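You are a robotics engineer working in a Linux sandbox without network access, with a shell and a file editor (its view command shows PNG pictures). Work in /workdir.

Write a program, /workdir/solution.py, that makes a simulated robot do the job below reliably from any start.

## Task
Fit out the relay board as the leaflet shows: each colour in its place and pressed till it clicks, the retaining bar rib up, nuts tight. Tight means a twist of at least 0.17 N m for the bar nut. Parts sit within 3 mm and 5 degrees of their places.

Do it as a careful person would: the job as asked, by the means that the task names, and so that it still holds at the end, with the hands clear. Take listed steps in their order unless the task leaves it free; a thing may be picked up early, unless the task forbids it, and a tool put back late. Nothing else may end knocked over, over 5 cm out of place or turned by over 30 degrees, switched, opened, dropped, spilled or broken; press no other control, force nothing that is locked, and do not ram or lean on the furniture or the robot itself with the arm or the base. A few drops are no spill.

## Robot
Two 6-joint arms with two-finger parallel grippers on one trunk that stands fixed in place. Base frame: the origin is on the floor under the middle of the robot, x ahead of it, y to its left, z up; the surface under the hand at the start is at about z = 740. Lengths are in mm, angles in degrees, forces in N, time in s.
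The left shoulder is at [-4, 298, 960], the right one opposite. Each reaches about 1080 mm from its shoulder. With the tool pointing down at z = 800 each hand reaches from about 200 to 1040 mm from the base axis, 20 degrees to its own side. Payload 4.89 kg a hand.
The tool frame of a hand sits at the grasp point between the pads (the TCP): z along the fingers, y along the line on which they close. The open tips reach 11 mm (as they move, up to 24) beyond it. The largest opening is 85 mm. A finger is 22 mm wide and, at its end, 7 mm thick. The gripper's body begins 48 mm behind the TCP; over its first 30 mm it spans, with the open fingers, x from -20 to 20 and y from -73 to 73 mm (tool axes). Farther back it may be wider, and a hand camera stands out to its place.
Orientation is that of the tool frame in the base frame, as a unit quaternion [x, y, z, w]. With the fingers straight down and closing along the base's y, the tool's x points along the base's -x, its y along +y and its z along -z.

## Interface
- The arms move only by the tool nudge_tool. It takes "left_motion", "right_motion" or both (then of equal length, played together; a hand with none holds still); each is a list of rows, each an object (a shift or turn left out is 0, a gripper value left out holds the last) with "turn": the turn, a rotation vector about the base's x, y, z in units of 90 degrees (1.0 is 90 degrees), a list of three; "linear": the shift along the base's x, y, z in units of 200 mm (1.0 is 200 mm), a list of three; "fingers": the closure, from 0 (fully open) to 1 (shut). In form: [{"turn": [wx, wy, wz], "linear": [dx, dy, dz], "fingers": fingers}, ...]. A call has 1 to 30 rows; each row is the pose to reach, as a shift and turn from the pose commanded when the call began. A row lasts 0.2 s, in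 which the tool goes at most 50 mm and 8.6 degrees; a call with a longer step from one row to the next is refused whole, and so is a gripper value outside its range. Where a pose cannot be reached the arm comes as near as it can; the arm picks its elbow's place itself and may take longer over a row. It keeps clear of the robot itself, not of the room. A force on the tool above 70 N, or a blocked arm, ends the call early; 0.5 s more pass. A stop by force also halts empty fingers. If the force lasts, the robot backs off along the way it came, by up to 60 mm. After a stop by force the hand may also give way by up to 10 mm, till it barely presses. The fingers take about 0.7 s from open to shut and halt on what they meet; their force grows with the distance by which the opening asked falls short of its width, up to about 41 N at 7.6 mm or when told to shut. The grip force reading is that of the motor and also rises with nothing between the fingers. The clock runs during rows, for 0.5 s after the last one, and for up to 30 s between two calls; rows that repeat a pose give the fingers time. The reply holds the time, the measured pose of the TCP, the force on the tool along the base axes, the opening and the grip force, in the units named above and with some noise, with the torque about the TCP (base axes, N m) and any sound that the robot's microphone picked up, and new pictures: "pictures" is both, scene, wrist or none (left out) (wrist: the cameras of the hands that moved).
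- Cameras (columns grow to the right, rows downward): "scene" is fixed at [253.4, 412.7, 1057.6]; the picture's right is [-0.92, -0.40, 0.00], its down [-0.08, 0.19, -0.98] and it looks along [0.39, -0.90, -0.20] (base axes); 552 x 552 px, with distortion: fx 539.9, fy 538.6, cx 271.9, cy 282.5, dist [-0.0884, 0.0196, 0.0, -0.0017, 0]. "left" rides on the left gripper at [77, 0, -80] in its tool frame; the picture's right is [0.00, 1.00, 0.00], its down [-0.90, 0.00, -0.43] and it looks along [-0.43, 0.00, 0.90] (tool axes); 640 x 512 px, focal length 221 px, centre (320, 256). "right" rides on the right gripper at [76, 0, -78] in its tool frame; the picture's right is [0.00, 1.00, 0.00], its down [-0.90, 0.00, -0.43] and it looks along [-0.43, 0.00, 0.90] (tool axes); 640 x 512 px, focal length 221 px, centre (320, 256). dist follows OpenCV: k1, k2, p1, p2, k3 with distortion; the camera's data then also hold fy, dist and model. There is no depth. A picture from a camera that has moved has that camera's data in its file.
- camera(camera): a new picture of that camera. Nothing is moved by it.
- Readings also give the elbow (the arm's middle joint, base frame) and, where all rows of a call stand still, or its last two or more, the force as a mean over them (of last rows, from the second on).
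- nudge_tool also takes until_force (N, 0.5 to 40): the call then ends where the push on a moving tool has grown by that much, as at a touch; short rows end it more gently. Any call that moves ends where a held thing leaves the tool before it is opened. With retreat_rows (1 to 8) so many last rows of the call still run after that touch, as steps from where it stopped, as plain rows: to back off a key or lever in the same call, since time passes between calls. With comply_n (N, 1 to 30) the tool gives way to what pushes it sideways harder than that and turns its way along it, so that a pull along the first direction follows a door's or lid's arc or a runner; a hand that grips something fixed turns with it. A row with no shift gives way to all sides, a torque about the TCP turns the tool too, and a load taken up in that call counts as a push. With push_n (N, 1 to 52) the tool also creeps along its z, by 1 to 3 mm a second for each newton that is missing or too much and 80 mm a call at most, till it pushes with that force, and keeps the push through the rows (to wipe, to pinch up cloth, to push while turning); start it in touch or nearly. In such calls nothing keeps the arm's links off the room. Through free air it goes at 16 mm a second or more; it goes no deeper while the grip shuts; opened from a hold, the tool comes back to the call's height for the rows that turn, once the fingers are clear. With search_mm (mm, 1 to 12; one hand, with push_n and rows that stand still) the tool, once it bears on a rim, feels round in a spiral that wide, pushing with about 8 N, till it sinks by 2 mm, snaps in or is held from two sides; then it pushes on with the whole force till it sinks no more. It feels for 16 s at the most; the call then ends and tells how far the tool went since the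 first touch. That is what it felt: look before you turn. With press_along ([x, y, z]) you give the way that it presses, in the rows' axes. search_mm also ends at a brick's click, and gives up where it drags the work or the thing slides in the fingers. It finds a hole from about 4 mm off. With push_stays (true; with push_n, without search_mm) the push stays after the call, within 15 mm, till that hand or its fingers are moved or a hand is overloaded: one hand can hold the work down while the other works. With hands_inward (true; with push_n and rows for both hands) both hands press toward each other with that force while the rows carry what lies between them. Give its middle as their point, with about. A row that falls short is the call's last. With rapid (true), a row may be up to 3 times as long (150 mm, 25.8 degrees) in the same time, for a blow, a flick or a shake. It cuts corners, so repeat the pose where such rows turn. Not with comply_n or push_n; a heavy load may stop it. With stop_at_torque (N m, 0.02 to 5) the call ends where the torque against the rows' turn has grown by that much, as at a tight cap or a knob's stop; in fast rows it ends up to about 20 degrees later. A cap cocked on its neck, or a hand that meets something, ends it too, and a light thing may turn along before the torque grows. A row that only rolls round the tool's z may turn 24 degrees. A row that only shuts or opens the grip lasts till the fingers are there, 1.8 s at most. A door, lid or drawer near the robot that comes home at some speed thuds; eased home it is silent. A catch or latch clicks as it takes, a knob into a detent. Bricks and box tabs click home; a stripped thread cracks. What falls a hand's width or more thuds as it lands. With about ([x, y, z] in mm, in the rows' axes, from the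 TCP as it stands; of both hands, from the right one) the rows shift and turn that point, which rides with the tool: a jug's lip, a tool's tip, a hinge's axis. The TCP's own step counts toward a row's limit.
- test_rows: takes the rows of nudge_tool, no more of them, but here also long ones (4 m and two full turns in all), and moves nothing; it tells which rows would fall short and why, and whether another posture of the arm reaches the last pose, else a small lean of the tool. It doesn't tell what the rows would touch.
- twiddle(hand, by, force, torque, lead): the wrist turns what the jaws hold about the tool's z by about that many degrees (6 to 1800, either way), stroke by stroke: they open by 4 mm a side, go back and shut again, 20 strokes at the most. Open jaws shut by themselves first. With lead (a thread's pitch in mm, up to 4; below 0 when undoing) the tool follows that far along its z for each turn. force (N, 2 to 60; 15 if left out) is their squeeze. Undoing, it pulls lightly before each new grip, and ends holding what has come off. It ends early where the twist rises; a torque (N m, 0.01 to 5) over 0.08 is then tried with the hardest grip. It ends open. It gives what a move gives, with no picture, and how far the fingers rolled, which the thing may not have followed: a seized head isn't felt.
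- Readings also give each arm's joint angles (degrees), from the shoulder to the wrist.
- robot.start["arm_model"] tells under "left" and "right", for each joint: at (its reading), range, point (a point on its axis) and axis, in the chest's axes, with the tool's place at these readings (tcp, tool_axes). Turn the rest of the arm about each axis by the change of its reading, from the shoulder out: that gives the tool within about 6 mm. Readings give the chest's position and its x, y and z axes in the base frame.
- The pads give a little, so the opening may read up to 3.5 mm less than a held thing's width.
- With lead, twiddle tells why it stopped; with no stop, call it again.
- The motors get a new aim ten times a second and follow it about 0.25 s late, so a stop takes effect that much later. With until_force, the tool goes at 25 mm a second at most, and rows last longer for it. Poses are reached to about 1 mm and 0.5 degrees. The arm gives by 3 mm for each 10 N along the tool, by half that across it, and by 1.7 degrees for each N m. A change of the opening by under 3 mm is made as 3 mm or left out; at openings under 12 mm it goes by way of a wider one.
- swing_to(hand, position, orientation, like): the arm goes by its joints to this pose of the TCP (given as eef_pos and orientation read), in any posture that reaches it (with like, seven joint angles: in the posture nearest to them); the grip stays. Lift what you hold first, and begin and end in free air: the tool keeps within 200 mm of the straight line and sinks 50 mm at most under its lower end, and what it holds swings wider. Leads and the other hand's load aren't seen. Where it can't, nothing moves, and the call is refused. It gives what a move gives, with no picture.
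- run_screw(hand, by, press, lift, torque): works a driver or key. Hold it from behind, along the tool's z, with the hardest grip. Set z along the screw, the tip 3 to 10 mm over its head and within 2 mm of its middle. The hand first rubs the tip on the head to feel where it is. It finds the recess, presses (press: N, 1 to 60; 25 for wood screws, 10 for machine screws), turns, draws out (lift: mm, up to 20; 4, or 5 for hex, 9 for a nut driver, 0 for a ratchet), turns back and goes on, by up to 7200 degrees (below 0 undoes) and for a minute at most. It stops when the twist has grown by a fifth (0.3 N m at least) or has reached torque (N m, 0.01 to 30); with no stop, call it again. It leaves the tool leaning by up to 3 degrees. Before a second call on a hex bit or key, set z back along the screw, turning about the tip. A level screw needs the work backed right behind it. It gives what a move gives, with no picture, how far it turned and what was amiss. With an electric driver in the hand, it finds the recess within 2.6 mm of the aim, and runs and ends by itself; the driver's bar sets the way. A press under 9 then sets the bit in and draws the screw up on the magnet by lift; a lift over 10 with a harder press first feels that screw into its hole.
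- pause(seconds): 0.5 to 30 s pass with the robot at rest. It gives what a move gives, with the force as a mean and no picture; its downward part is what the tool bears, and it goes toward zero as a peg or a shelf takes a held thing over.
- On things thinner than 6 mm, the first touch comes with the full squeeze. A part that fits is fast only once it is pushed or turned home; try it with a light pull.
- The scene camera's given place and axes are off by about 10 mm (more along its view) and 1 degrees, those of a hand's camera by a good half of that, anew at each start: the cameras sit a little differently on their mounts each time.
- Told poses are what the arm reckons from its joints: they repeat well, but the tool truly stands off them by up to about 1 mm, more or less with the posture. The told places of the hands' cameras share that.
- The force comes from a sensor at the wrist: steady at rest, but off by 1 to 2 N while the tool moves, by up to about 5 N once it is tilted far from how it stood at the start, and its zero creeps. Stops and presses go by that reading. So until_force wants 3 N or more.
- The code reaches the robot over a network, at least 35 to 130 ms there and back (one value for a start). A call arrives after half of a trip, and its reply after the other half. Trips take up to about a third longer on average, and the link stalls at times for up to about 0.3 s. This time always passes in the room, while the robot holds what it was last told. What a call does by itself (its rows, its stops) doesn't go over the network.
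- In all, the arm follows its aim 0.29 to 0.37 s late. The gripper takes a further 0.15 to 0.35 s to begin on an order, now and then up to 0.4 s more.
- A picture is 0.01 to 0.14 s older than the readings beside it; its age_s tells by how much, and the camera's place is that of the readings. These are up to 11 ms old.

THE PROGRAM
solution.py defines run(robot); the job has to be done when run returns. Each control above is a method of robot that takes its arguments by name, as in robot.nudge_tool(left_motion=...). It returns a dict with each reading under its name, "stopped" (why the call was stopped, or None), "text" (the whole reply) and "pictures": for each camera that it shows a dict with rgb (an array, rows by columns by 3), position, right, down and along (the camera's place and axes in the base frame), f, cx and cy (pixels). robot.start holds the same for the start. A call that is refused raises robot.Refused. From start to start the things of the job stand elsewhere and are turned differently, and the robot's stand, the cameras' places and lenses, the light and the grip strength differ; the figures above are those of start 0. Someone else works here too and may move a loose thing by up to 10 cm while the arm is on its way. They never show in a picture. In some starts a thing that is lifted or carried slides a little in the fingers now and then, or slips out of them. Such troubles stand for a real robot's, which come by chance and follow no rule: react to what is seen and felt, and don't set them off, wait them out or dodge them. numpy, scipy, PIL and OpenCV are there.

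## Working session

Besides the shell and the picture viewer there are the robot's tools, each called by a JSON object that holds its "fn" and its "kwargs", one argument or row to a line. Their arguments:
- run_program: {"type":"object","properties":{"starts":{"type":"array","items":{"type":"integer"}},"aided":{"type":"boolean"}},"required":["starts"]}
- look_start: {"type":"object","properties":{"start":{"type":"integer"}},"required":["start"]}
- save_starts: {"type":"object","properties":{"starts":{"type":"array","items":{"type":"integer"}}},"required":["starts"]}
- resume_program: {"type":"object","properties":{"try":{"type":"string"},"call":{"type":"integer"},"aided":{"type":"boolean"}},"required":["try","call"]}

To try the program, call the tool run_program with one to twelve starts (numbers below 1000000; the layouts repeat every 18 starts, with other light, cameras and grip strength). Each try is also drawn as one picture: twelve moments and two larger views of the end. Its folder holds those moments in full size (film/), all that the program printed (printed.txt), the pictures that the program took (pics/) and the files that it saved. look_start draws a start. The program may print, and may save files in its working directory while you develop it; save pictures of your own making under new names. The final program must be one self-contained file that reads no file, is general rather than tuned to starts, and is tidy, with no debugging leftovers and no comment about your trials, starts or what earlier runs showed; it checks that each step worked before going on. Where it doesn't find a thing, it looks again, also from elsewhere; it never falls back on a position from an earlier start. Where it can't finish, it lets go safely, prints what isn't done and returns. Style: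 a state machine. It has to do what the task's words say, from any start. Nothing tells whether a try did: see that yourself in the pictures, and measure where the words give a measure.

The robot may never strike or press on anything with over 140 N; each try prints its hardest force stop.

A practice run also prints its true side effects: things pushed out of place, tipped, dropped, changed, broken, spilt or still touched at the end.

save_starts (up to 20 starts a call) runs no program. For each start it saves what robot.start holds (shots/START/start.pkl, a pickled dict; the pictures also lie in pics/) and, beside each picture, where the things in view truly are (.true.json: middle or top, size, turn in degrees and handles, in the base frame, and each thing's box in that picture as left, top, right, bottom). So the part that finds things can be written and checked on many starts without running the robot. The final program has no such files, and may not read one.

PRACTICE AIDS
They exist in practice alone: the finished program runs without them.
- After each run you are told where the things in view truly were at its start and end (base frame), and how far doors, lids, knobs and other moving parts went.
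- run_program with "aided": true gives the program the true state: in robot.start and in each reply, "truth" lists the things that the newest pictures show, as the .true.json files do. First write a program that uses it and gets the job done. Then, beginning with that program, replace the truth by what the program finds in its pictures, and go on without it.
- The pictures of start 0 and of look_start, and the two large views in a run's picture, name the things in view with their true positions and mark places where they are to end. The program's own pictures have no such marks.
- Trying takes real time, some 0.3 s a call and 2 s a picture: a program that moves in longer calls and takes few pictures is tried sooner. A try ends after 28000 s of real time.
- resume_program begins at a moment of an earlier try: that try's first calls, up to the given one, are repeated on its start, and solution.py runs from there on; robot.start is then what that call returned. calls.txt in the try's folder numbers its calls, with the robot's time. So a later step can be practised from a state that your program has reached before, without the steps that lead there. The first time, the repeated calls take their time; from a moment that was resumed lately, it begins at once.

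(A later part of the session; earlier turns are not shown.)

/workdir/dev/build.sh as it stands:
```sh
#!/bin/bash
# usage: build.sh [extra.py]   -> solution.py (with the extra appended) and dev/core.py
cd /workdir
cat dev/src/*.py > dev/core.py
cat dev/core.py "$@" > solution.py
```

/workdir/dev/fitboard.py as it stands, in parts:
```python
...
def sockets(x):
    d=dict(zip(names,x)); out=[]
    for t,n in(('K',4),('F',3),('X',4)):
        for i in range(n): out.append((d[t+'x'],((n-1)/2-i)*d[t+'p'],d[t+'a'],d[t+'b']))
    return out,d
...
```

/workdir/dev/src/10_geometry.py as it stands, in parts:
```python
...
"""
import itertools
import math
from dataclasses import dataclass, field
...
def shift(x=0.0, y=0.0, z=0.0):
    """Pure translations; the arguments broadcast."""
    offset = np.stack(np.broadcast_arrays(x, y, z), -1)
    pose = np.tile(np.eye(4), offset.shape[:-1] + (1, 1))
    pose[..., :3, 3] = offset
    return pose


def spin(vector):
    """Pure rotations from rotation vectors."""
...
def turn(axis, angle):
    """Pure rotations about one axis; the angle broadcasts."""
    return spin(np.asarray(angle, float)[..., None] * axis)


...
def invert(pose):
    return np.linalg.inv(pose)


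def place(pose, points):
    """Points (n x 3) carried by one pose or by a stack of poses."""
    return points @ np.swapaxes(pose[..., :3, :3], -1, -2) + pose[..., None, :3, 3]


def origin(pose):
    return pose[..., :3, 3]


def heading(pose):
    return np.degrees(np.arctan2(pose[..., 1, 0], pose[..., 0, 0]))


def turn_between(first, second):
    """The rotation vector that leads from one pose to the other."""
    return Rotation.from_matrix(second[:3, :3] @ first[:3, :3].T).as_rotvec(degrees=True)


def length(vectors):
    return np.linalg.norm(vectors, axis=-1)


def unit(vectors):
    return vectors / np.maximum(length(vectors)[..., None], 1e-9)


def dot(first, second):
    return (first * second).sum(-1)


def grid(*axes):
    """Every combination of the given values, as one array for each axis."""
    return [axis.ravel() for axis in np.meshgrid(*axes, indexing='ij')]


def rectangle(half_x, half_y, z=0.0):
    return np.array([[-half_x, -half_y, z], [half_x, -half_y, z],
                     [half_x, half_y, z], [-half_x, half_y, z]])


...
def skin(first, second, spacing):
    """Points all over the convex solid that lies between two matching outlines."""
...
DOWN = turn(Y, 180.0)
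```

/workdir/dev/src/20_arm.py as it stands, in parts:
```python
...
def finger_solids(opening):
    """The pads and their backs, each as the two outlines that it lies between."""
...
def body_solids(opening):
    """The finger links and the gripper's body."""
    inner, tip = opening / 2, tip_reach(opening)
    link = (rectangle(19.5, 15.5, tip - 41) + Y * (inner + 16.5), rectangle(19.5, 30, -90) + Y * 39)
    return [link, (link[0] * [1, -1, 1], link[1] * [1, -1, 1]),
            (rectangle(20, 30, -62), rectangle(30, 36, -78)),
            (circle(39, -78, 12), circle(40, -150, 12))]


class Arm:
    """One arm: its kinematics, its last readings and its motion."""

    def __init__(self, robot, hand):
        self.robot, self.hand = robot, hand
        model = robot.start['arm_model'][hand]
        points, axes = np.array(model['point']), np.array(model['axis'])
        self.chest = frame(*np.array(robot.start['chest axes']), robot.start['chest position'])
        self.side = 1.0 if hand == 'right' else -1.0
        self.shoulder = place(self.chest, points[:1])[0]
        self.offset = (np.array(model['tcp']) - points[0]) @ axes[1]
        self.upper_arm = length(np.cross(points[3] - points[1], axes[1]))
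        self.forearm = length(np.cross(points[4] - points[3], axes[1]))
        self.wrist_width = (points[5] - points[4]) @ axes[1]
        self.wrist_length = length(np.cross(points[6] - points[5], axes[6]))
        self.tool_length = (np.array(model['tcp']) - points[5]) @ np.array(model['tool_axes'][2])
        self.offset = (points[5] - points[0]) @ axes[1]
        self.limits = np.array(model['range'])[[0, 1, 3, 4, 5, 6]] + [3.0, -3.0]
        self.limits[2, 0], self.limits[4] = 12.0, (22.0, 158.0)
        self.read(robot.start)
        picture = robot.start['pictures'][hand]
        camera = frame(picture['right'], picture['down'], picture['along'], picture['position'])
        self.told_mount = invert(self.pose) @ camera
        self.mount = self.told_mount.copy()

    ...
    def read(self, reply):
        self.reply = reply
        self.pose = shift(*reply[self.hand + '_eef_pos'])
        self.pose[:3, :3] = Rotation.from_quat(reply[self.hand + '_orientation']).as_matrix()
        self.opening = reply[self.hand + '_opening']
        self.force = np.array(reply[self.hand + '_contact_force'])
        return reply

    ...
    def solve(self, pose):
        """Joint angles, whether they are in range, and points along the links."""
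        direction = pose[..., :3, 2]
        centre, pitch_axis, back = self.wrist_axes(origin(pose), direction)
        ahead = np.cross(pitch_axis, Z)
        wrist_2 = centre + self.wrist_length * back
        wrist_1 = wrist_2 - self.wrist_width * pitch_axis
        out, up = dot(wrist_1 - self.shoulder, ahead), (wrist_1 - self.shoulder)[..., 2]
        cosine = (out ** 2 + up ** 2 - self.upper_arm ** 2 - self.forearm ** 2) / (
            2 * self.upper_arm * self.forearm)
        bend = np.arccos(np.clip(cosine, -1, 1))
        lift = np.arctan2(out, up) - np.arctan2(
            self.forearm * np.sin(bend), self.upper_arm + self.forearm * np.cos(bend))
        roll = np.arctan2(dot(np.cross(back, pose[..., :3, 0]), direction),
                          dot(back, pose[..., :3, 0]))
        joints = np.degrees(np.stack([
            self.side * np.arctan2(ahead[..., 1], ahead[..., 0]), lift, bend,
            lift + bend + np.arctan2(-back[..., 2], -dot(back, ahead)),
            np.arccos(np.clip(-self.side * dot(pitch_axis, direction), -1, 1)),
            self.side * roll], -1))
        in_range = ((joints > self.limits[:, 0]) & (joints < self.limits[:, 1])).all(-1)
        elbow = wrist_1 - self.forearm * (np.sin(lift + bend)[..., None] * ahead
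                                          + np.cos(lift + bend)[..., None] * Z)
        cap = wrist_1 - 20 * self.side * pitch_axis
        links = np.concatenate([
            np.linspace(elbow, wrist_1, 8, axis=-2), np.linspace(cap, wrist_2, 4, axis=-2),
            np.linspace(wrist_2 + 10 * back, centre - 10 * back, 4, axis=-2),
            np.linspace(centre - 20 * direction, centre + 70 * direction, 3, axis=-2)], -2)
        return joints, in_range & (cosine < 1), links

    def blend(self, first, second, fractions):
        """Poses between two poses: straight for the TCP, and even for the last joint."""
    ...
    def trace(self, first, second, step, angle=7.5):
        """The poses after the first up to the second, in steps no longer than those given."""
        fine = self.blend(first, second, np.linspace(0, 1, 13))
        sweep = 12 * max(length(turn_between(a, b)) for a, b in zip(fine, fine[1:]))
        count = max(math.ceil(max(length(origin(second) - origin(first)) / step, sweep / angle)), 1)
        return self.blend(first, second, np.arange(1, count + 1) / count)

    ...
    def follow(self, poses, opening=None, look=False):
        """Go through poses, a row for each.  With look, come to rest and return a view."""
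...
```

View /tmp/m.png

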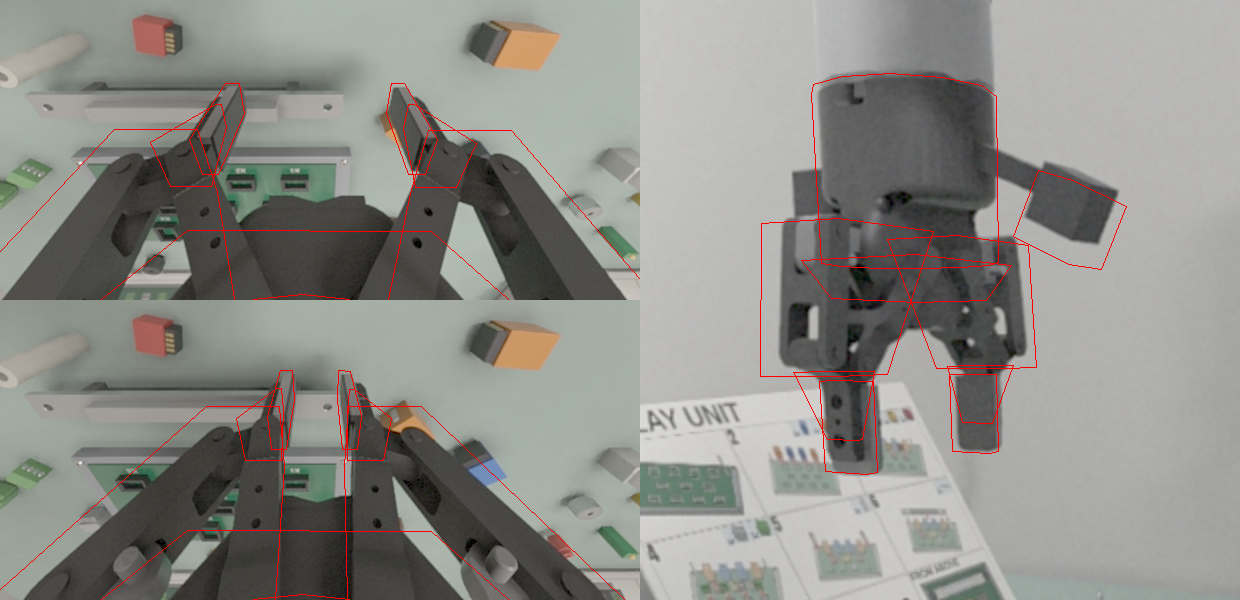

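```bash
cd /workdir; python3 - <<'EOF'
s=open('dev/src/20_arm.py').read()
s=s.replace("(rectangle(20, 30, -62), rectangle(30, 36, -78))","(rectangle(20, 30, -48), rectangle(30, 36, -78))")
s=s.replace("        self.offset = (np.array(model['tcp']) - points[0]) @ axes[1]\n","")
s=s.replace("np.clip(-self.side * dot(pitch_axis, direction), -1, 1)","np.clip(self.side * dot(pitch_axis, direction), -1, 1)")
s=s.replace('''class Arm:
''','''def camera_solid():
    """The hand camera's case, with room for how differently it may sit."""
    seat = shift(77, 0, -80) @ turn(Y, -25.5)
    return place(seat, rectangle(15, 15, 2)), place(seat, rectangle(15, 15, -38))


@functools.cache
def hand_points(opening):
    """Points all over the fingers, and all over the rest of the hand."""
    return (np.vstack([skin(*solid, 2.5) for solid in finger_solids(opening)]),
            np.vstack([skin(*solid, 8.0) for solid in body_solids(opening) + [camera_solid()]]))


class Arm:
''')
open('dev/src/20_arm.py','w').write(s)
s=open('dev/src/10_geometry.py').read()
s=s.replace("import itertools\n","import functools\nimport itertools\n")
open('dev/src/10_geometry.py','w').write(s)
EOF
cat > dev/src/30_view.py <<'EOF'


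# ------------------------------------------------------------------------------------- views

def sample(image, pixels, fill=0.0):
    """An image's values at fractional pixels of any shape."""
    flat = pixels.reshape(-1, 2).astype(np.float32)
    padded = np.pad(flat, ((0, -len(flat) % 1024), (0, 0))).reshape(-1, 1024, 2)
    values = cv2.remap(image, padded, None, cv2.INTER_LINEAR, borderValue=(fill,) * 4)
    return values.reshape(-1, *image.shape[2:])[:len(flat)].reshape(
        pixels.shape[:-1] + image.shape[2:])


def fill_hull(image, pixels, value):
    """Paint the convex hull of fractional pixels."""
    hull = cv2.convexHull(np.round(np.clip(pixels, -5000, 5000) * 16).astype(np.int32))
    cv2.fillConvexPoly(image, hull, value, cv2.LINE_8, 4)


def disc(radius):
    size = 2 * int(round(radius)) + 1
    return cv2.getStructuringElement(cv2.MORPH_ELLIPSE, (size, size))


class View:
    """A picture from a hand camera, with the pose of the tool that carried it."""

    def __init__(self, picture, tool, mount, opening):
        self.rgb = np.asarray(picture['rgb'], np.float32)
        self.focal = picture['f']
        self.centre = np.array([picture['cx'], picture['cy']]) - 0.5
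        self.tool, self.opening = tool, opening
        self.set_mount(mount)

    def set_mount(self, mount):
        """Place the camera on the tool, and work out which pixels the hand leaves free."""
        self.camera = self.tool @ mount
        self.eye = origin(self.camera)
        hand = np.zeros(self.rgb.shape[:2], np.uint8)
        for solid in finger_solids(self.opening) + body_solids(self.opening):
            fill_hull(hand, self.project(place(self.tool, np.vstack(solid))), 1)
        self.free = 1 - cv2.dilate(hand, disc(4)).astype(np.float32)

    def project(self, points, camera=None):
        camera = self.camera if camera is None else camera
        local = (points - origin(camera)) @ camera[:3, :3]
        return self.focal * local[..., :2] / np.maximum(local[..., 2:], 1.0) + self.centre

    def sees(self, points):
        return sample(self.free, self.project(points)) > 0.99
EOF
cat > dev/src/40_board.py <<'EOF'


# ------------------------------------------------------------------------------------- board
# The board's frame lies on the middle of its face, with x toward the relays and y to the left.

BOARD_HEIGHT = 14.0
BOARD_HALF = (77.0, 130.0)
CIRCUIT_HALF = (70.0, 118.0)
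RIM_HEIGHT, RIM_WIDTH = 6.5, 3.2
STUD_HEIGHT = 62.0
STUDS = [np.array([42.2, y, 0.0]) for y in (108.0, -108.0)]


@dataclass
class Socket:
    name: str
    kind: str
    centre: np.ndarray
    half: tuple


SOCKETS = [Socket(f'{letter}{k + 1}', kind, np.array([x, ((count - 1) / 2 - k) * pitch, 0]), half)
           for letter, kind, count, x, pitch, half in (
               ('K', 'relay', 4, 42.2, 48.0, (15.0, 11.9)),
               ('F', 'fuse', 3, -4.7, 55.0, (8.1, 13.0)),
               ('X', 'terminal', 4, -47.4, 52.0, (8.8, 13.2))) for k in range(count)]


def board_guesses(views, middle, span, level, cell, count=1):
    """The likeliest poses of the board, by matching its green face in a map of the table."""
    steps = np.arange(-span, span + 1, cell)
    points = np.stack(np.meshgrid(middle[0] + steps, middle[1] + steps, [level]), -1)[:, :, 0]
    total, seen = 0.0, 0.0
    for view in views:
        pixels = view.project(points)
        red, green, blue = np.moveaxis(sample(view.rgb, pixels), -1, 0)
        weight = sample(view.free, pixels) * (green > 30) / length(points - view.eye) ** 4
        total, seen = total + weight * (green - (red + blue) / 2) / (green + 10), seen + weight
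    greenness = total / np.maximum(seen, 1e-20)
    greenness[seen == 0] = np.median(greenness[seen > 0])
    greenness = np.clip(greenness, -0.05, 0.5).astype(np.float32)
    half = int(160 / cell)
    best = np.full(greenness.shape, -1.0)
    best_angle = np.zeros(greenness.shape)
    for angle in np.arange(-180.0, 180.0, cell):
        pattern = np.full((2 * half + 1,) * 2, 0.13, np.float32)
        layers = [(rectangle(*BOARD_HALF), 0.0), (rectangle(*CIRCUIT_HALF), 0.35)]
        for socket in SOCKETS:
            layers += [(rectangle(*socket.half) + socket.centre, 0.0),
                       (rectangle(*np.subtract(socket.half, 4.5)) + socket.centre, 0.3)]
        for outline, value in layers:
            fill_hull(pattern, place(turn(Z, angle), outline)[:, :2] / cell + half, value)
        padded = np.pad(greenness, half, constant_values=np.median(greenness))
        match = cv2.matchTemplate(padded, cv2.GaussianBlur(pattern, (0, 0), 1.0),
                                  cv2.TM_CCOEFF_NORMED)
        best_angle[match > best] = angle
        best = np.maximum(best, match)
    guesses = []
    for _ in range(count):
        index = np.unravel_index(best.argmax(), best.shape)
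        guesses.append(shift(*points[index]) @ turn(Z, best_angle[index]))
        best[length(points - points[index]) < 120] = -1
    return guesses


def match_socket(view, board, socket, reach):
    """The pixel of an empty socket's middle, and how well the picture matches there."""
    pose, fine = board @ shift(*socket.centre), 6
    inner = np.subtract(socket.half, RIM_WIDTH)
    rings = [place(pose, rectangle(*half, z)) for half in (socket.half, inner)
             for z in (0.0, RIM_HEIGHT)]
    pixels = view.project(np.array(rings))
    low = np.floor(pixels.min((0, 1))).astype(int) - 3
    size = np.ceil(pixels.max((0, 1))).astype(int) + 4 - low
    window = (slice(low[1] - reach, low[1] + size[1] + reach),
              slice(low[0] - reach, low[0] + size[0] + reach))
    if (low < reach).any() or (low + size + reach > view.rgb.shape[1::-1]).any() \
            or view.free[window].min() < 1:
        return None, 0.0
    outer_foot, outer_top, inner_foot, inner_top = (pixels - low + 0.5) * fine - 0.5
    pattern = np.ones(size[::-1] * fine, np.float32)
    for first, second, shade in ((outer_foot, outer_top, 0.0), (inner_foot, inner_top, 0.0),
                                 (outer_top, inner_top, 0.4)):
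        for k in range(4):
            fill_hull(pattern, np.array([first[k - 1], first[k], second[k], second[k - 1]]), shade)
    pattern = cv2.GaussianBlur(cv2.resize(pattern, size, interpolation=cv2.INTER_AREA), (0, 0), 1.2)
    match = cv2.matchTemplate(view.rgb[window][..., 1].copy(), pattern, cv2.TM_CCOEFF_NORMED)
    row, column = np.unravel_index(match.argmax(), match.shape)
    if not (0 < row < 2 * reach and 0 < column < 2 * reach):
        return None, 0.0
    peak = [at + 0.5 * (before - after) / (before - 2 * top + after) for at, (before, top, after)
            in ((column, match[row, column - 1:column + 2]), (row, match[row - 1:row + 2, column]))]
    return view.project(origin(pose) + Z * RIM_HEIGHT / 2) + peak - reach, match.max()


def socket_sightings(view, board, reach):
    """The empty sockets that a view shows well: their middles on the board, and their pixels."""
    matches = [(socket, *match_socket(view, board, socket, reach)) for socket in SOCKETS]
    good = [(socket.centre + Z * RIM_HEIGHT / 2, pixel) for socket, pixel, quality in matches
            if quality > 0.6]
    return np.reshape([g[0] for g in good], (-1, 3)), np.reshape([g[1] for g in good], (-1, 2))


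def board_in_view(view, board, reach=7):
    """The board's pose as one view has it, and on how many sockets that rests."""
    for reach in (reach, 3):
        points, pixels = socket_sightings(view, board, reach)
        if len(points) < 4:
            return board, 0

        def moved(change, start=board):
            return start @ shift(*change[:3]) @ turn(Z, change[3])

        fit = least_squares(lambda c: (view.project(place(moved(c), points)) - pixels).ravel(),
                            np.zeros(4), loss='cauchy', f_scale=0.7)
        board = moved(fit.x)
    return board, int((length(fit.fun.reshape(-1, 2)) < 1.5).sum())


def calibrate(views, boards, mount):
    """The camera's mount and the board's pose that agree best with all views of the sockets."""
    board, start = boards[0], mount
    for _ in range(3):
        sightings = [socket_sightings(view, own, 3) for view, own in zip(views, boards)]

        def moved(change, mount=mount, board=board):
            return (mount @ shift(*change[:3]) @ spin(change[3:6]),
                    board @ shift(*change[6:9]) @ turn(Z, change[9]))

        def errors(change):
            seat, pose = moved(change)
            misses = [(view.project(place(pose, points), view.tool @ seat) - pixels).ravel()
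                      for view, (points, pixels) in zip(views, sightings)]
            return np.concatenate(misses + [(origin(seat) - origin(start)) / 40])

        fit = least_squares(errors, np.zeros(10), loss='soft_l1', f_scale=0.4)
        mount, board = moved(fit.x)
        for view in views:
            view.set_mount(mount)
        boards = [board] * len(views)
    return mount, board, float(np.median(np.abs(fit.fun)))
EOF
cat > dev/src/60_plan.py <<'EOF'


# ---------------------------------------------------------------------------------- planning

class Space:
    """Heights over the table and the walls round it: tells where the hand and the arm fit."""

    def __init__(self, table, heights, walls):
        self.to_table, self.heights, self.walls = invert(table), heights, walls
        self.level = origin(table)[2]
        self.grown = {}

    def heights_within(self, radius):
        """The greatest height within a radius of each cell."""
        if radius not in self.grown:
            grown = self.heights
            for _ in range(int(radius // 5)):
                grown = cv2.dilate(grown, disc(5))
            self.grown[radius] = cv2.dilate(grown, disc(radius % 5))
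        return self.grown[radius]

    def holds(self, points, radius, headroom):
        """Whether all points of a set (the last axis but one) keep their distance."""
        local = place(self.to_table, points)
        cells = np.clip(np.round(local[..., :2] - MAP_LOW).astype(int), 0, MAP_SIZE - 1)
        above = local[..., 2] > self.heights_within(radius)[cells[..., 0], cells[..., 1]] + headroom
        back, right, left = self.walls
        inside = (local[..., 0] < back - radius) & (local[..., 1] > right + radius) & (
            local[..., 1] < left - radius)
        return (above & inside).all(-1)

    def admits(self, arm, poses, opening, margin, load=None):
        """Which tool poses the arm can take, with a margin round the fingers and their load."""
        fingers, body = hand_points(round(opening))
        headroom = 1.4 if margin < 8 else margin
        _, good, links = arm.solve(poses)
        good[good] = self.holds(links[good], 46, 46)
        tests = [(body, margin + 4, min(margin + 3, 10)), (fingers, margin, headroom)]
        for points, radius, above in tests + ([] if load is None else [(load, margin, headroom)]):
            for stride in (13, 1):
                for some in np.array_split(np.flatnonzero(good), len(good) // 300 + 1):
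                    good[some] = self.holds(place(poses[some], points[::stride]), radius, above)
        return good


def route(arm, space, start, goal, opening, load=None):
    """Rows for a free way between two poses: up, across as low as will do, and down."""
    def raised(pose, height):
        return shift(z=max(space.level + height - origin(pose)[2], 0)) @ pose

    def across(first, second):
        return space.admits(arm, arm.trace(first, second, 12, 5), opening, 12, load).all()

    def rows(*keys):
        keys = [start, *keys, goal]
        legs = [arm.trace(a, b, 45 if 0 < k < len(keys) - 2 else 28)
                for k, (a, b) in enumerate(zip(keys, keys[1:])) if not np.allclose(a, b)]
        return np.concatenate(legs) if legs else goal[None]

    heights = (45, 65, 90, 120, 160, 210, 270)
    for via_hub in (False, True):
        for height in heights:
            first, last = raised(start, height), raised(goal, height)
            upright = np.concatenate([arm.trace(start, first, 10), arm.trace(last, goal, 10)])
            if not arm.solve(upright)[1].all() or not space.holds(
                    arm.solve(upright)[2] + Z * 200, 42, 0).all():
                continue
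            if not via_hub and across(first, last):
                return rows(first, last)
            for pull in (0.8, 0.6) if via_hub else ():
                middle = arm.blend(first, last, [0.5])[0]
                hub = upright_near(arm, middle, pull, space.level + height)
                if across(first, hub) and across(hub, last):
                    return rows(first, hub, last)
    return None


def upright_near(arm, pose, pull, height):
    """A pose with the tool straight down, drawn in from a given pose toward the arm's middle."""
    out = origin(pose) - arm.shoulder
    ahead = unit(unit(out * [1, 1, 0]) + (1 - pull) * 2 * X)
    spot = arm.shoulder + ahead * max(pull * length(out[:2]), 450)
    roll = -arm.side * arm.solve(pose)[0][5]
    bearing = math.degrees(math.atan2(ahead[1], ahead[0]) - math.asin(
        arm.offset / length((spot - arm.shoulder)[:2])))
    return shift(spot[0], spot[1], height) @ turn(Z, bearing + roll) @ DOWN


def viewpoints(arm, target, distance, yaws, pitches, rolls=(0.0,)):
    """Tool poses that show a target in the free part of the picture, and their angles."""
    yaw, pitch, roll = grid(yaws, pitches, rolls)
    tools = turn(Z, yaw) @ turn(X, roll) @ turn(Y, -pitch) @ DOWN
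    spot = origin(arm.mount) + distance * unit(np.array([-0.2, 0.0, 1.0]))
    return shift(*target) @ tools @ shift(*-spot), yaw, pitch, roll


def wrap(angle):
    return (angle + 180) % 360 - 180
EOF
cat > dev/src/50_scene.py <<'EOF'

MAP_LOW = np.array([-420, -560])
MAP_SIZE = np.array([920, 1360])
EOF
cat > dev/collect.py <<'EOF'

import pickle, time
def run(robot):
    np.set_printoptions(precision=2, suppress=True, linewidth=150)
    arms = [Arm(robot, h) for h in ('right', 'left')]
    truth = {}
    for t in robot.start['truth']: truth[(t['name'], tuple(t['centre']))] = t
    board = board_guesses([a.view() for a in arms], (650, 0), 750, 754, 5.0)[0]
    arms.sort(key=lambda a: length(origin(board) - a.shoulder)); arm, idle = arms
    print(arm.hand, origin(board), heading(board))
    def mkspace():
        H = np.full(MAP_SIZE, 66, np.float32)
        x = np.arange(MAP_SIZE[0]) + MAP_LOW[0]
        H[:] = np.maximum(H, np.clip((x - 170) * 1.6, 0, 240)[:, None])
        return Space(board @ shift(z=-14), H, (480, -435, 2000))
    space = mkspace()
    for spot in ([380, -420 * idle.side, 1050], [330, -330 * idle.side, 1050], [380, -200 * idle.side, 1050]):
        way = route(idle, space, idle.pose, shift(*spot) @ DOWN, 85)
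        if way is not None: idle.follow(way); break
    arm.read(idle.reply)
    shots = []
    def look(target, dist, yaw, pitch, tag):
        poses, y, p, r = viewpoints(arm, target, dist, yaw + np.arange(-180, 180, 15), pitch + np.array([0, 10, 20, 30, 45]), (0, 15, -15, 30, -30))
        cost = abs(wrap(y - yaw)) / 4 + abs(p - pitch) + abs(r)
        good = space.admits(arm, poses, 85, 12)
        for k in np.flatnonzero(good)[np.argsort(cost[good])][:6]:
            way = route(arm, space, arm.pose, poses[k], 85)
            if way is not None:
                v = arm.follow(way, look=True)
                shots.append(dict(tag=tag, picture=arm.reply['pictures'][arm.hand], tool=v.tool, opening=v.opening))
                if cost[k] > 0: print(tag, 'cost', cost[k])
                return v
        print('no view', tag)
    h = heading(board)
    v = look(origin(board), 260, h, 0, 'board')
    board = board_guesses([v], origin(board), 190, 754, 2.0)[0]
    board, n = board_in_view(v, board); print(n, origin(board), heading(board))
    views, boards = [v], [board]
    for yaw, pitch in ((-80, 20), (-140, 0), (0, 22), (0, -20), (80, 20), (130, 0)):
        v = look(origin(board), 205, h + yaw, pitch, 'board')
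        if v:
            b, n = board_in_view(v, board, 14); print(n, origin(b))
            if n >= 4: views.append(v); boards.append(b)
    arm.mount, board, err = calibrate(views, boards, arm.mount)
    print('cal', origin(arm.mount), turn_between(arm.told_mount, arm.mount), origin(board), heading(board), err)
    space = mkspace()
    for x, y in ((-130, 0), (-130, 250), (10, 270), (140, 250), (150, 0), (140, -250), (10, -270), (-130, -250)):
        look(place(board, np.array([[x, y, -14.]]))[0], 280, h, 0 if x < 100 else 10, 'survey')
    things = sorted(truth.values(), key=lambda t: math.atan2(*(np.array(t['centre']) - origin(board))[1::-1]))
    for k, t in enumerate(things):
        look(np.array(t['centre']), 260 if 'bar' in t['name'] and 'nut' not in t['name'] else 185, h + 25 * (k % 3 - 1), 0, t['name'])
    look(place(board, np.array([[240., 0, 70]]))[0], 260, h, 45, 'leaflet')
    pickle.dump(dict(shots=shots, mount=arm.mount, told=arm.told_mount, board=board, truth=things, hand=arm.hand), open('shots.pkl', 'wb'))
EOF
dev/build.sh dev/collect.py; cat > dev/t4.py <<'EOF'
import sys; sys.path.insert(0,'dev')
from core import *
import pickle,time
np.set_printoptions(precision=1,suppress=True,linewidth=150)
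class R: pass
for s in list(range(18))+[18,19,20,38]:
    r=R(); r.start=pickle.load(open(f'shots/{s}/start.pkl','rb'))
    t=time.time(); arms=[Arm(r,h) for h in('left','right')]
    g=board_guesses([a.view() for a in arms],(650,0),750,754,5.0,2)
    print(s,[(origin(b)[:2],round(float(heading(b)))) for b in g],round(time.time()-t,1))
EOF
python3 dev/t4.py
```

```text
0 [(array([ 680., -350.]), 0), (array([935., -55.]), -90)] 0.3
1 [(array([ 630., -360.]), 0), (array([510., 450.]), -90)] 0.2
2 [(array([795., 295.]), 45), (array([815., 630.]), 0)] 0.2
3 [(array([ 630., -315.]), 0), (array([895.,  20.]), -90)] 0.2
4 [(array([ 630., -310.]), 0), (array([ 890., -650.]), 90)] 0.2
5 [(array([ 835., -310.]), 0), (array([925., 255.]), -15)] 0.2
6 [(array([ 680., -310.]), 0), (array([560., 500.]), -90)] 0.2
7 [(array([ 725., -305.]), 5), (array([980.,  10.]), 90)] 0.2
8 [(array([ 630., -310.]), 0), (array([740., 395.]), 0)] 0.3
9 [(array([ 630., -310.]), 0), (array([890.,  20.]), -90)] 0.3
10 [(array([ 730., -360.]), -5), (array([1030., -690.]), 0)] 0.2
11 [(array([ 630., -305.]), 0), (array([ 515., -640.]), -90)] 0.2
12 [(array([ 630., -325.]), 0), (array([740., 450.]), 0)] 0.2
13 [(array([ 740., -305.]), 0), (array([605., 500.]), -90)] 0.2
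14 [(array([ 630., -360.]), 0), (array([950., -75.]), 0)] 0.2
15 [(array([ 635., -355.]), -180), (array([910., -35.]), -90)] 0.3
16 [(array([ 635., -300.]), 0), (array([730., 395.]), 5)] 0.2
17 [(array([ 680., -310.]), 0), (array([930., -15.]), 90)] 0.2
18 [(array([ 690., -360.]), 0), (array([570., 440.]), -90)] 0.3
19 [(array([ 630., -360.]), 0), (array([950., -50.]), -5)] 0.3
20 [(array([810., 295.]), 45), (array([860., -10.]), 45)] 0.3
38 [(array([815., 300.]), -135), (array([870., 610.]), 135)] 0.3
```

```bash
cd /workdir; python3 - <<'EOF'
s=open('dev/collect.py').read()
s=s.replace("    arms.sort(","    if abs(heading(board)) > 100: board = board @ turn(Z, 180)\n    arms.sort(")
s=s.replace("    board, n = board_in_view(v, board); print(n,","    print([board_in_view(v, board @ turn(Z, a))[1] for a in (0, 180)])\n    if abs(heading(board)) > 100: board = board @ turn(Z, 180)\n    board, n = board_in_view(v, board); print(n,")
open('dev/collect.py','w').write(s)
EOF
dev/build.sh dev/collect.py
```

```text
(no output)
```

{"fn": "run_program", "kwargs": {
  "starts": [2,7,15],
  "aided": true
}}

```text
start 2: the program ran to its end; ended at 100 s after 35 calls; force stops 0; side effects: none; picture: runs/008_start2/film.png
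truly, at the start (base frame, mm): retaining bar middle [704.0, 194.0, 761.0], turned -45.0 degrees; pillar middle [1029.0, 190.0, 762.0], turned 47.0 degrees; pillar middle [1019.0, 272.0, 762.0], turned -21.0 degrees; orange relay middle [921.0, 355.0, 750.0], turned 135.0 degrees; blue relay middle [848.0, 421.0, 750.0], turned 84.0 degrees; blue relay middle [540.0, 332.0, 750.0], turned -160.0 degrees; orange relay middle [641.0, 168.0, 750.0], turned 84.0 degrees; red fuse plug middle [691.0, 480.0, 746.0], turned 122.0 degrees; yellow fuse plug middle [623.0, 373.0, 746.0], turned -3.0 degrees; brown fuse plug middle [637.0, 615.0, 746.0], turned -177.0 degrees; green terminal block middle [664.0, 416.0, 748.0], turned -2.0 degrees; green terminal block middle [781.0, 51.0, 748.0], turned 86.0 degrees; grey terminal block middle [880.0, 148.0, 748.0], turned 95.0 degrees; green terminal block middle [1054.0, 227.0, 748.0], turned -60.0 degrees; bar nut middle [996.0, 109.0, 748.0], turned 64.0 degrees; bar nut middle [739.0, 94.0, 748.0], turned 51.0 degrees
truly, at the end (base frame, mm): retaining bar middle [704.0, 194.0, 761.0], turned -45.0 degrees; pillar middle [1029.0, 190.0, 762.0], turned 47.0 degrees; pillar middle [1019.0, 272.0, 762.0], turned -21.0 degrees; orange relay middle [921.0, 355.0, 750.0], turned 135.0 degrees; blue relay middle [848.0, 421.0, 750.0], turned 84.0 degrees; blue relay middle [540.0, 332.0, 750.0], turned -160.0 degrees; orange relay middle [641.0, 168.0, 750.0], turned 84.0 degrees; red fuse plug middle [691.0, 480.0, 746.0], turned 122.0 degrees; yellow fuse plug middle [623.0, 373.0, 746.0], turned -3.0 degrees; brown fuse plug middle [637.0, 615.0, 746.0], turned -177.0 degrees; green terminal block middle [664.0, 416.0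, 748.0], turned -2.0 degrees; green terminal block middle [781.0, 51.0, 748.0], turned 86.0 degrees; grey terminal block middle [880.0, 148.0, 748.0], turned 95.0 degrees; green terminal block middle [1054.0, 227.0, 748.0], turned -60.0 degrees; bar nut middle [996.0, 109.0, 748.0], turned 64.0 degrees; bar nut middle [739.0, 94.0, 748.0], turned 51.0 degrees
left [795. 295. 754.] 45.00000000000001
[11, 0]
11 [804.81 295.64 745.09] 44.52466109500259
9 [807.84 297.47 743.7 ]
6 [807.78 298.48 743.71]
11 [805.98 297.93 744.04]
7 [802.6  294.07 748.61]
10 [804.95 296.16 744.93]
board cost 3.75
6 [808.75 295.45 744.01]
cal [ 73.62  -3.15 -87.79] [-0.27  0.51 -1.29] [806.29 296.63 752.41] 45.72230179224866 0.2516895752648338
survey cost 23.75
survey cost 18.75
survey cost 13.75
bar nut cost 25.0
pillar cost 30.0
green terminal block cost 35.0
pillar cost 15.0

start 7: the program ran to its end; ended at 89 s after 33 calls; force stops 0; side effects: none; picture: runs/008_start7/film.png
truly, at the start (base frame, mm): retaining bar middle [554.0, -319.0, 755.0], turned 75.0 degrees; pillar middle [656.0, -487.0, 762.0], turned -71.0 degrees; pillar middle [782.0, -490.0, 762.0], turned 82.0 degrees; orange relay middle [844.0, -379.0, 750.0], turned -96.0 degrees; blue relay middle [857.0, -162.0, 750.0], turned -65.0 degrees; blue relay middle [681.0, -19.0, 750.0], turned 164.0 degrees; orange relay middle [616.0, -156.0, 750.0], turned 5.0 degrees; red fuse plug middle [568.0, -95.0, 746.0], turned 43.0 degrees; yellow fuse plug middle [805.0, -62.0, 746.0], turned 47.0 degrees; brown fuse plug middle [840.0, -241.0, 746.0], turned 134.0 degrees; green terminal block middle [724.0, -470.0, 748.0], turned -110.0 degrees; green terminal block middle [919.0, -593.0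, 748.0], turned -48.0 degrees; grey terminal block middle [555.0, -478.0, 748.0], turned 172.0 degrees; green terminal block middle [826.0, -439.0, 748.0], turned 104.0 degrees; bar nut middle [821.0, -575.0, 748.0], turned -87.0 degrees; bar nut middle [756.0, -682.0, 748.0], turned -140.0 degrees
truly, at the end (base frame, mm): retaining bar middle [554.0, -319.0, 755.0], turned 75.0 degrees; pillar middle [656.0, -487.0, 762.0], turned -71.0 degrees; pillar middle [782.0, -490.0, 762.0], turned 82.0 degrees; orange relay middle [844.0, -379.0, 750.0], turned -96.0 degrees; blue relay middle [857.0, -162.0, 750.0], turned -65.0 degrees; blue relay middle [681.0, -19.0, 750.0], turned 164.0 degrees; orange relay middle [616.0, -156.0, 750.0], turned 5.0 degrees; red fuse plug middle [568.0, -95.0, 746.0], turned 43.0 degrees; yellow fuse plug middle [805.0, -62.0, 746.0], turned 47.0 degrees; brown fuse plug middle [840.0, -241.0, 746.0], turned 134.0 degrees; green terminal block middle [724.0, -470.0, 748.0], turned -110.0 degrees; green terminal block middle [919.0, -593.0, 748.0], turned -48.0 degrees; grey terminal block middle [555.0, -478.0, 748.0], turned 172.0 degrees; green terminal block middle [826.0, -439.0, 748.0], turned 104.0 degrees; bar nut middle [821.0, -575.0, 748.0], turned -87.0 degrees; bar nut middle [756.0, -682.0, 748.0], turned -140.0 degrees
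right [ 725. -305.  754.] 5.0
[11, 0]
11 [ 733.02 -303.9   745.6 ] 0.958922568465386
11 [ 737.5  -312.75  747.41]
7 [ 731.73 -316.41  745.61]
11 [ 733.84 -304.08  747.96]
7 [ 730.27 -303.83  747.04]
9 [ 724.17 -306.33  749.32]
0 [ 733.02 -303.9   745.6 ]
cal [ 78.51  -4.95 -85.33] [0.16 0.19 0.55] [ 730.07 -310.21  751.31] 0.2170769371439747 0.259874435851998
bar nut cost 15.0
green terminal block cost 20.0

start 15: the program ran to its end; ended at 91 s after 33 calls; force stops 0; side effects: none; picture: runs/008_start15/film.png
truly, at the start (base frame, mm): retaining bar middle [604.0, -390.0, 761.0], turned 90.0 degrees; pillar middle [571.0, -700.0, 762.0], turned 45.0 degrees; pillar middle [658.0, -529.0, 762.0], turned 8.0 degrees; orange relay middle [680.0, -201.0, 750.0], turned 77.0 degrees; blue relay middle [594.0, -119.0, 750.0], turned -131.0 degrees; blue relay middle [711.0, -124.0, 750.0], turned -132.0 degrees; orange relay middle [521.0, -240.0, 750.0], turned -59.0 degrees; red fuse plug middle [463.0, -219.0, 746.0], turned 3.0 degrees; yellow fuse plug middle [533.0, -98.0, 746.0], turned 101.0 degrees; brown fuse plug middle [462.0, -124.0, 746.0], turned 129.0 degrees; green terminal block middle [743.0, -344.0, 748.0], turned 53.0 degrees; green terminal block middle [528.0, -581.0, 748.0], turned -175.0 degrees; grey terminal block middle [499.0, -495.0, 748.0], turned 75.0 degrees; green terminal block middle [436.0, -661.0, 748.0], turned -56.0 degrees; bar nut middle [498.0, -325.0, 748.0], turned -160.0 degrees; bar nut middle [731.0, -494.0, 748.0], turned -92.0 degrees
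truly, at the end (base frame, mm): retaining bar middle [604.0, -390.0, 761.0], turned 90.0 degrees; pillar middle [571.0, -700.0, 762.0], turned 45.0 degrees; pillar middle [658.0, -529.0, 762.0], turned 8.0 degrees; orange relay middle [680.0, -201.0, 750.0], turned 77.0 degrees; blue relay middle [594.0, -119.0, 750.0], turned -131.0 degrees; blue relay middle [711.0, -124.0, 750.0], turned -132.0 degrees; orange relay middle [521.0, -240.0, 750.0], turned -59.0 degrees; red fuse plug middle [463.0, -219.0, 746.0], turned 3.0 degrees; yellow fuse plug middle [533.0, -98.0, 746.0], turned 101.0 degrees; brown fuse plug middle [462.0, -124.0, 746.0], turned 129.0 degrees; green terminal block middle [743.0, -344.0, 748.0], turned 53.0 degrees; green terminal block middle [528.0, -581.0, 748.0], turned -175.0 degrees; grey terminal block middle [499.0, -495.0, 748.0], turned 75.0 degrees; bar nut middle [498.0, -325.0, 748.0], turned -160.0 degrees; bar nut middle [731.0, -494.0, 748.0], turned -92.0 degrees; relay leaflet middle [879.0, -337.0, 873.0], turned -90.0 degrees
right [ 635. -355.  754.] 0.0
[7, 0]
7 [ 630.65 -359.17  759.67] -0.29989182470228726
9 [ 632.47 -357.6   758.39]
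6 [ 630.88 -361.    759.7 ]
7 [ 628.38 -358.71  758.5 ]
5 [ 632.21 -358.87  760.02]
6 [ 628.12 -363.37  760.32]
6 [ 628.62 -361.56  760.25]
cal [ 77.54  -4.31 -72.28] [-0.62 -0.24  0.02] [ 630.55 -360.42  752.08] -0.4130177894965675 0.43221175889487995
```

```bash
cd /workdir; cat > dev/data.py <<'EOF'
import sys, glob, pickle, time; sys.path.insert(0,'/workdir/dev')
from core import *
from PIL import Image
np.set_printoptions(precision=2,suppress=True,linewidth=170)
def load(s):
    f=sorted(glob.glob(f'/workdir/data/{s}.pkl'))[-1]
    d=pickle.load(open(f,'rb'))
    d['views']=[]
    for sh in d['shots']:
        v=View(sh['picture'],sh['tool'],d['mount'],sh['opening']); v.tag=sh['tag']; d['views'].append(v)
    return d
def show(ims,cols,out='/tmp/m.png',gamma=1.0,scale=1):
    ims=[cv2.resize(np.clip(255*(np.clip(np.asarray(i,'f4'),0,255)/255)**gamma,0,255).astype('u1'),None,fx=scale,fy=scale,interpolation=cv2.INTER_CUBIC if scale>1 else cv2.INTER_AREA) for i in ims]
    h=max(i.shape[0] for i in ims);w=max(i.shape[1] for i in ims)
    W=Image.new('RGB',(w*cols,h*((len(ims)+cols-1)//cols)))
    for k,i in enumerate(ims): W.paste(Image.fromarray(i),((k%cols)*w,(k//cols)*h))
    W.save(out)
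EOF
mkdir -p data; for s in 2 7 15; do cp runs/008_start$s/shots.pkl data/$s.pkl; done
cat > dev/t5.py <<'EOF'
from data import *
ims=[]
for s in (2,7,15):
    d=load(s)
    for tags in (('board',),('board','survey'),None):
        V=[v for v in d['views'] if tags is None or v.tag in tags]
        for v in V: v.set_mount(d['mount'])
        m,b,e=calibrate(V,[d['board']]*len(V),d['mount'])
        print(s,len(V),origin(m),turn_between(d['told'],m),origin(b),heading(b).round(2),round(e,2))
    for v in V[:15]:
        bb,n=board_in_view(v,b,3); print('    ',v.tag,n,origin(bb)-origin(b),(heading(bb)-heading(b)).round(2)) if n else 0
    ims.append(V[-1].rgb[::-1,::-1][140:440,100:540])
show(ims,3,gamma=.8,scale=1.3)
EOF
cd dev; python3 t5.py
```

```text
2 7 [ 73.6   -3.16 -87.81] [-0.27  0.51 -1.29] [806.29 296.63 752.42] 45.72 0.25
2 15 [ 74.96  -1.63 -87.46] [ 0.01  0.13 -0.58] [806.31 296.59 752.38] 44.98 0.19
2 32 [ 75.24  -1.61 -86.98] [ 0.03  0.07 -0.61] [806.32 296.63 752.1 ] 45.02 0.24
     board 11 [ 0.97 -0.09  0.31] 0.2
     board 9 [ 0.44  0.01 -0.69] 0.14
     board 6 [-0.12 -0.23 -0.92] 0.11
     board 11 [ 0.14  0.   -0.45] -0.1
     board 6 [ 0.59 -0.24  2.79] 0.09
     board 10 [-0.16  0.06  0.43] -0.21
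     board 6 [ 0.04 -0.36 -0.98] -0.08
     survey 11 [-0.38 -0.26  0.4 ] -0.12
     survey 7 [-1.51  0.17  1.17] -0.0
     survey 10 [-0.49  0.34  0.56] -0.13
     survey 4 [0.53 0.2  0.78] 0.16
     survey 6 [-0.27  0.41 -0.79] -0.0
     survey 10 [-0.46 -0.65  0.18] -0.17
7 7 [ 78.41  -5.13 -85.33] [0.12 0.24 0.5 ] [ 730.03 -310.17  751.25] 0.27 0.29
7 15 [ 79.04  -4.42 -85.32] [0.27 0.08 0.71] [ 730.01 -310.19  751.28] 0.07 0.2
7 32 [ 78.86  -4.49 -85.77] [0.26 0.1  0.71] [ 729.93 -310.19  751.63] 0.01 0.25
     board 10 [ 0.53 -0.26 -0.51] 0.12
     board 11 [ 0.57  0.05 -0.45] -0.09
     board 8 [-0.46 -0.07 -0.91] -0.02
     board 11 [-0.14 -0.18  0.16] 0.19
     board 7 [0.06 0.29 1.37] 0.43
     board 10 [-0.16 -0.73  1.4 ] -0.35
     board 7 [-0.24  0.39  0.7 ] 0.29
     survey 10 [-0.31 -0.29  0.37] 0.08
     survey 10 [-0.58  0.73  0.82] -0.0
     survey 8 [0.17 0.24 0.33] 0.04
     survey 3 [ 0.92 -0.51  0.81] 0.48
     survey 10 [ 0.22  0.47 -0.26] -0.02
     survey 5 [-0.71 -0.67  0.21] 0.06
15 7 [ 77.4   -4.41 -72.2 ] [-0.65 -0.21  0.03] [ 630.54 -360.4   752.05] -0.43 0.48
15 15 [ 77.48  -5.   -73.22] [-0.75 -0.17 -0.28] [ 630.72 -360.41  751.7 ] -0.05 0.43
15 32 [ 76.92  -5.07 -74.15] [-0.77 -0.06 -0.26] [ 630.54 -360.4   752.48] -0.02 0.41
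     board 7 [0.03 0.05 1.48] -0.19
     board 9 [0.31 0.63 0.35] -0.17
     board 6 [-0.62  0.73  1.48] 0.3
     board 7 [-0.16 -0.19  0.66] 0.1
     board 4 [0.4  0.12 1.88] -0.16
     board 6 [-0.11 -1.7   2.48] 0.06
     board 5 [-0.32 -0.3   2.25] -0.57
     survey 8 [-0.58 -0.03  0.59] 0.19
     survey 7 [-0.87  1.02  0.4 ] 0.11
     survey 7 [-0.26  0.9   0.87] 0.23
     survey 2 [ 1.01 -0.27  1.28] 0.41
     survey 7 [ 0.55  0.46 -0.43] -0.35
     survey 6 [-1.61 -1.28  0.82] -0.03
```

View /tmp/m.png

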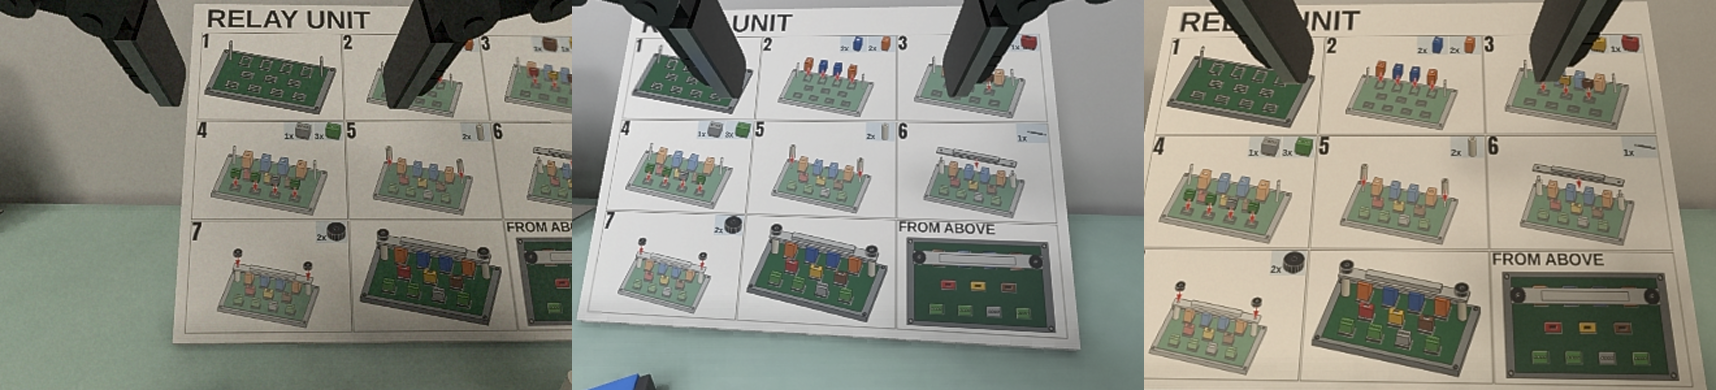

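```bash
cd /workdir/dev; cat > t6.py <<'EOF'
from data import *
for s in map(int,sys.argv[1:]):
    d=load(s); V=d['views']
    m,b,e=calibrate(V,[d['board']]*len(V),d['mount'])
    S=[socket_sightings(v,b,3) for v in V]
    for free in ([],[10],[10,11],[10,11,12,13]):
        idx=list(range(10))+free
        def err(c0):
            c=np.zeros(14);c[idx]=c0
            M=m@shift(*c[:3])@spin(c[3:6]);B=b@shift(*c[6:9])@turn(Z,c[9]);o=[]
            for v,(P,px) in zip(V,S):
                q=place(invert(v.tool@M)@B,P);u=q[:,:2]/q[:,2:]
                o.append((u*(1+c[11]*(u**2).sum(1,keepdims=True))*221*(1+c[10]/100)+v.centre+c[12:14]-px).ravel())
            return np.concatenate(o)
        f=least_squares(err,np.zeros(len(idx)),loss='soft_l1',f_scale=.4)
        print(s,np.median(abs(f.fun)).round(3),'mount',(origin(m@shift(*f.x[:3]))),'board',origin(b@shift(*f.x[6:9])),np.round(f.x[10:]*np.array([1,100,1,1])[:len(free)],2))
EOF
python3 t6.py 2 7 15
```

```text
2 0.242 mount [ 75.21  -1.68 -86.99] board [806.34 296.62 752.11] []
2 0.24 mount [ 75.13  -1.69 -86.87] board [806.34 296.62 752.12] [-0.08]
2 0.238 mount [ 74.9   -1.64 -86.94] board [806.38 296.63 752.07] [-0.27  0.2 ]
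2 0.208 mount [ 75.04  -1.64 -86.21] board [806.39 296.63 751.91] [-0.45  0.22  0.09 -1.08]
7 0.254 mount [ 78.91  -4.48 -85.71] board [ 729.93 -310.19  751.62] []
7 0.252 mount [ 78.78  -4.48 -85.54] board [ 729.93 -310.19  751.63] [-0.1]
7 0.238 mount [ 78.67  -4.47 -85.64] board [ 729.94 -310.19  751.57] [-0.19  0.13]
7 0.246 mount [ 78.72  -4.88 -85.44] board [ 729.95 -310.19  751.52] [-0.25  0.15 -0.54 -0.31]
15 0.404 mount [ 76.91  -5.05 -74.18] board [ 630.54 -360.4   752.51] []
15 0.418 mount [ 76.4   -5.08 -73.6 ] board [ 630.5  -360.4   752.67] [-0.4]
15 0.413 mount [ 76.5   -5.1  -73.56] board [ 630.49 -360.38  752.74] [-0.35 -0.08]
15 0.407 mount [ 76.43  -5.22 -73.73] board [ 630.48 -360.38  752.8 ] [-0.32 -0.09 -0.15  0.2 ]
```

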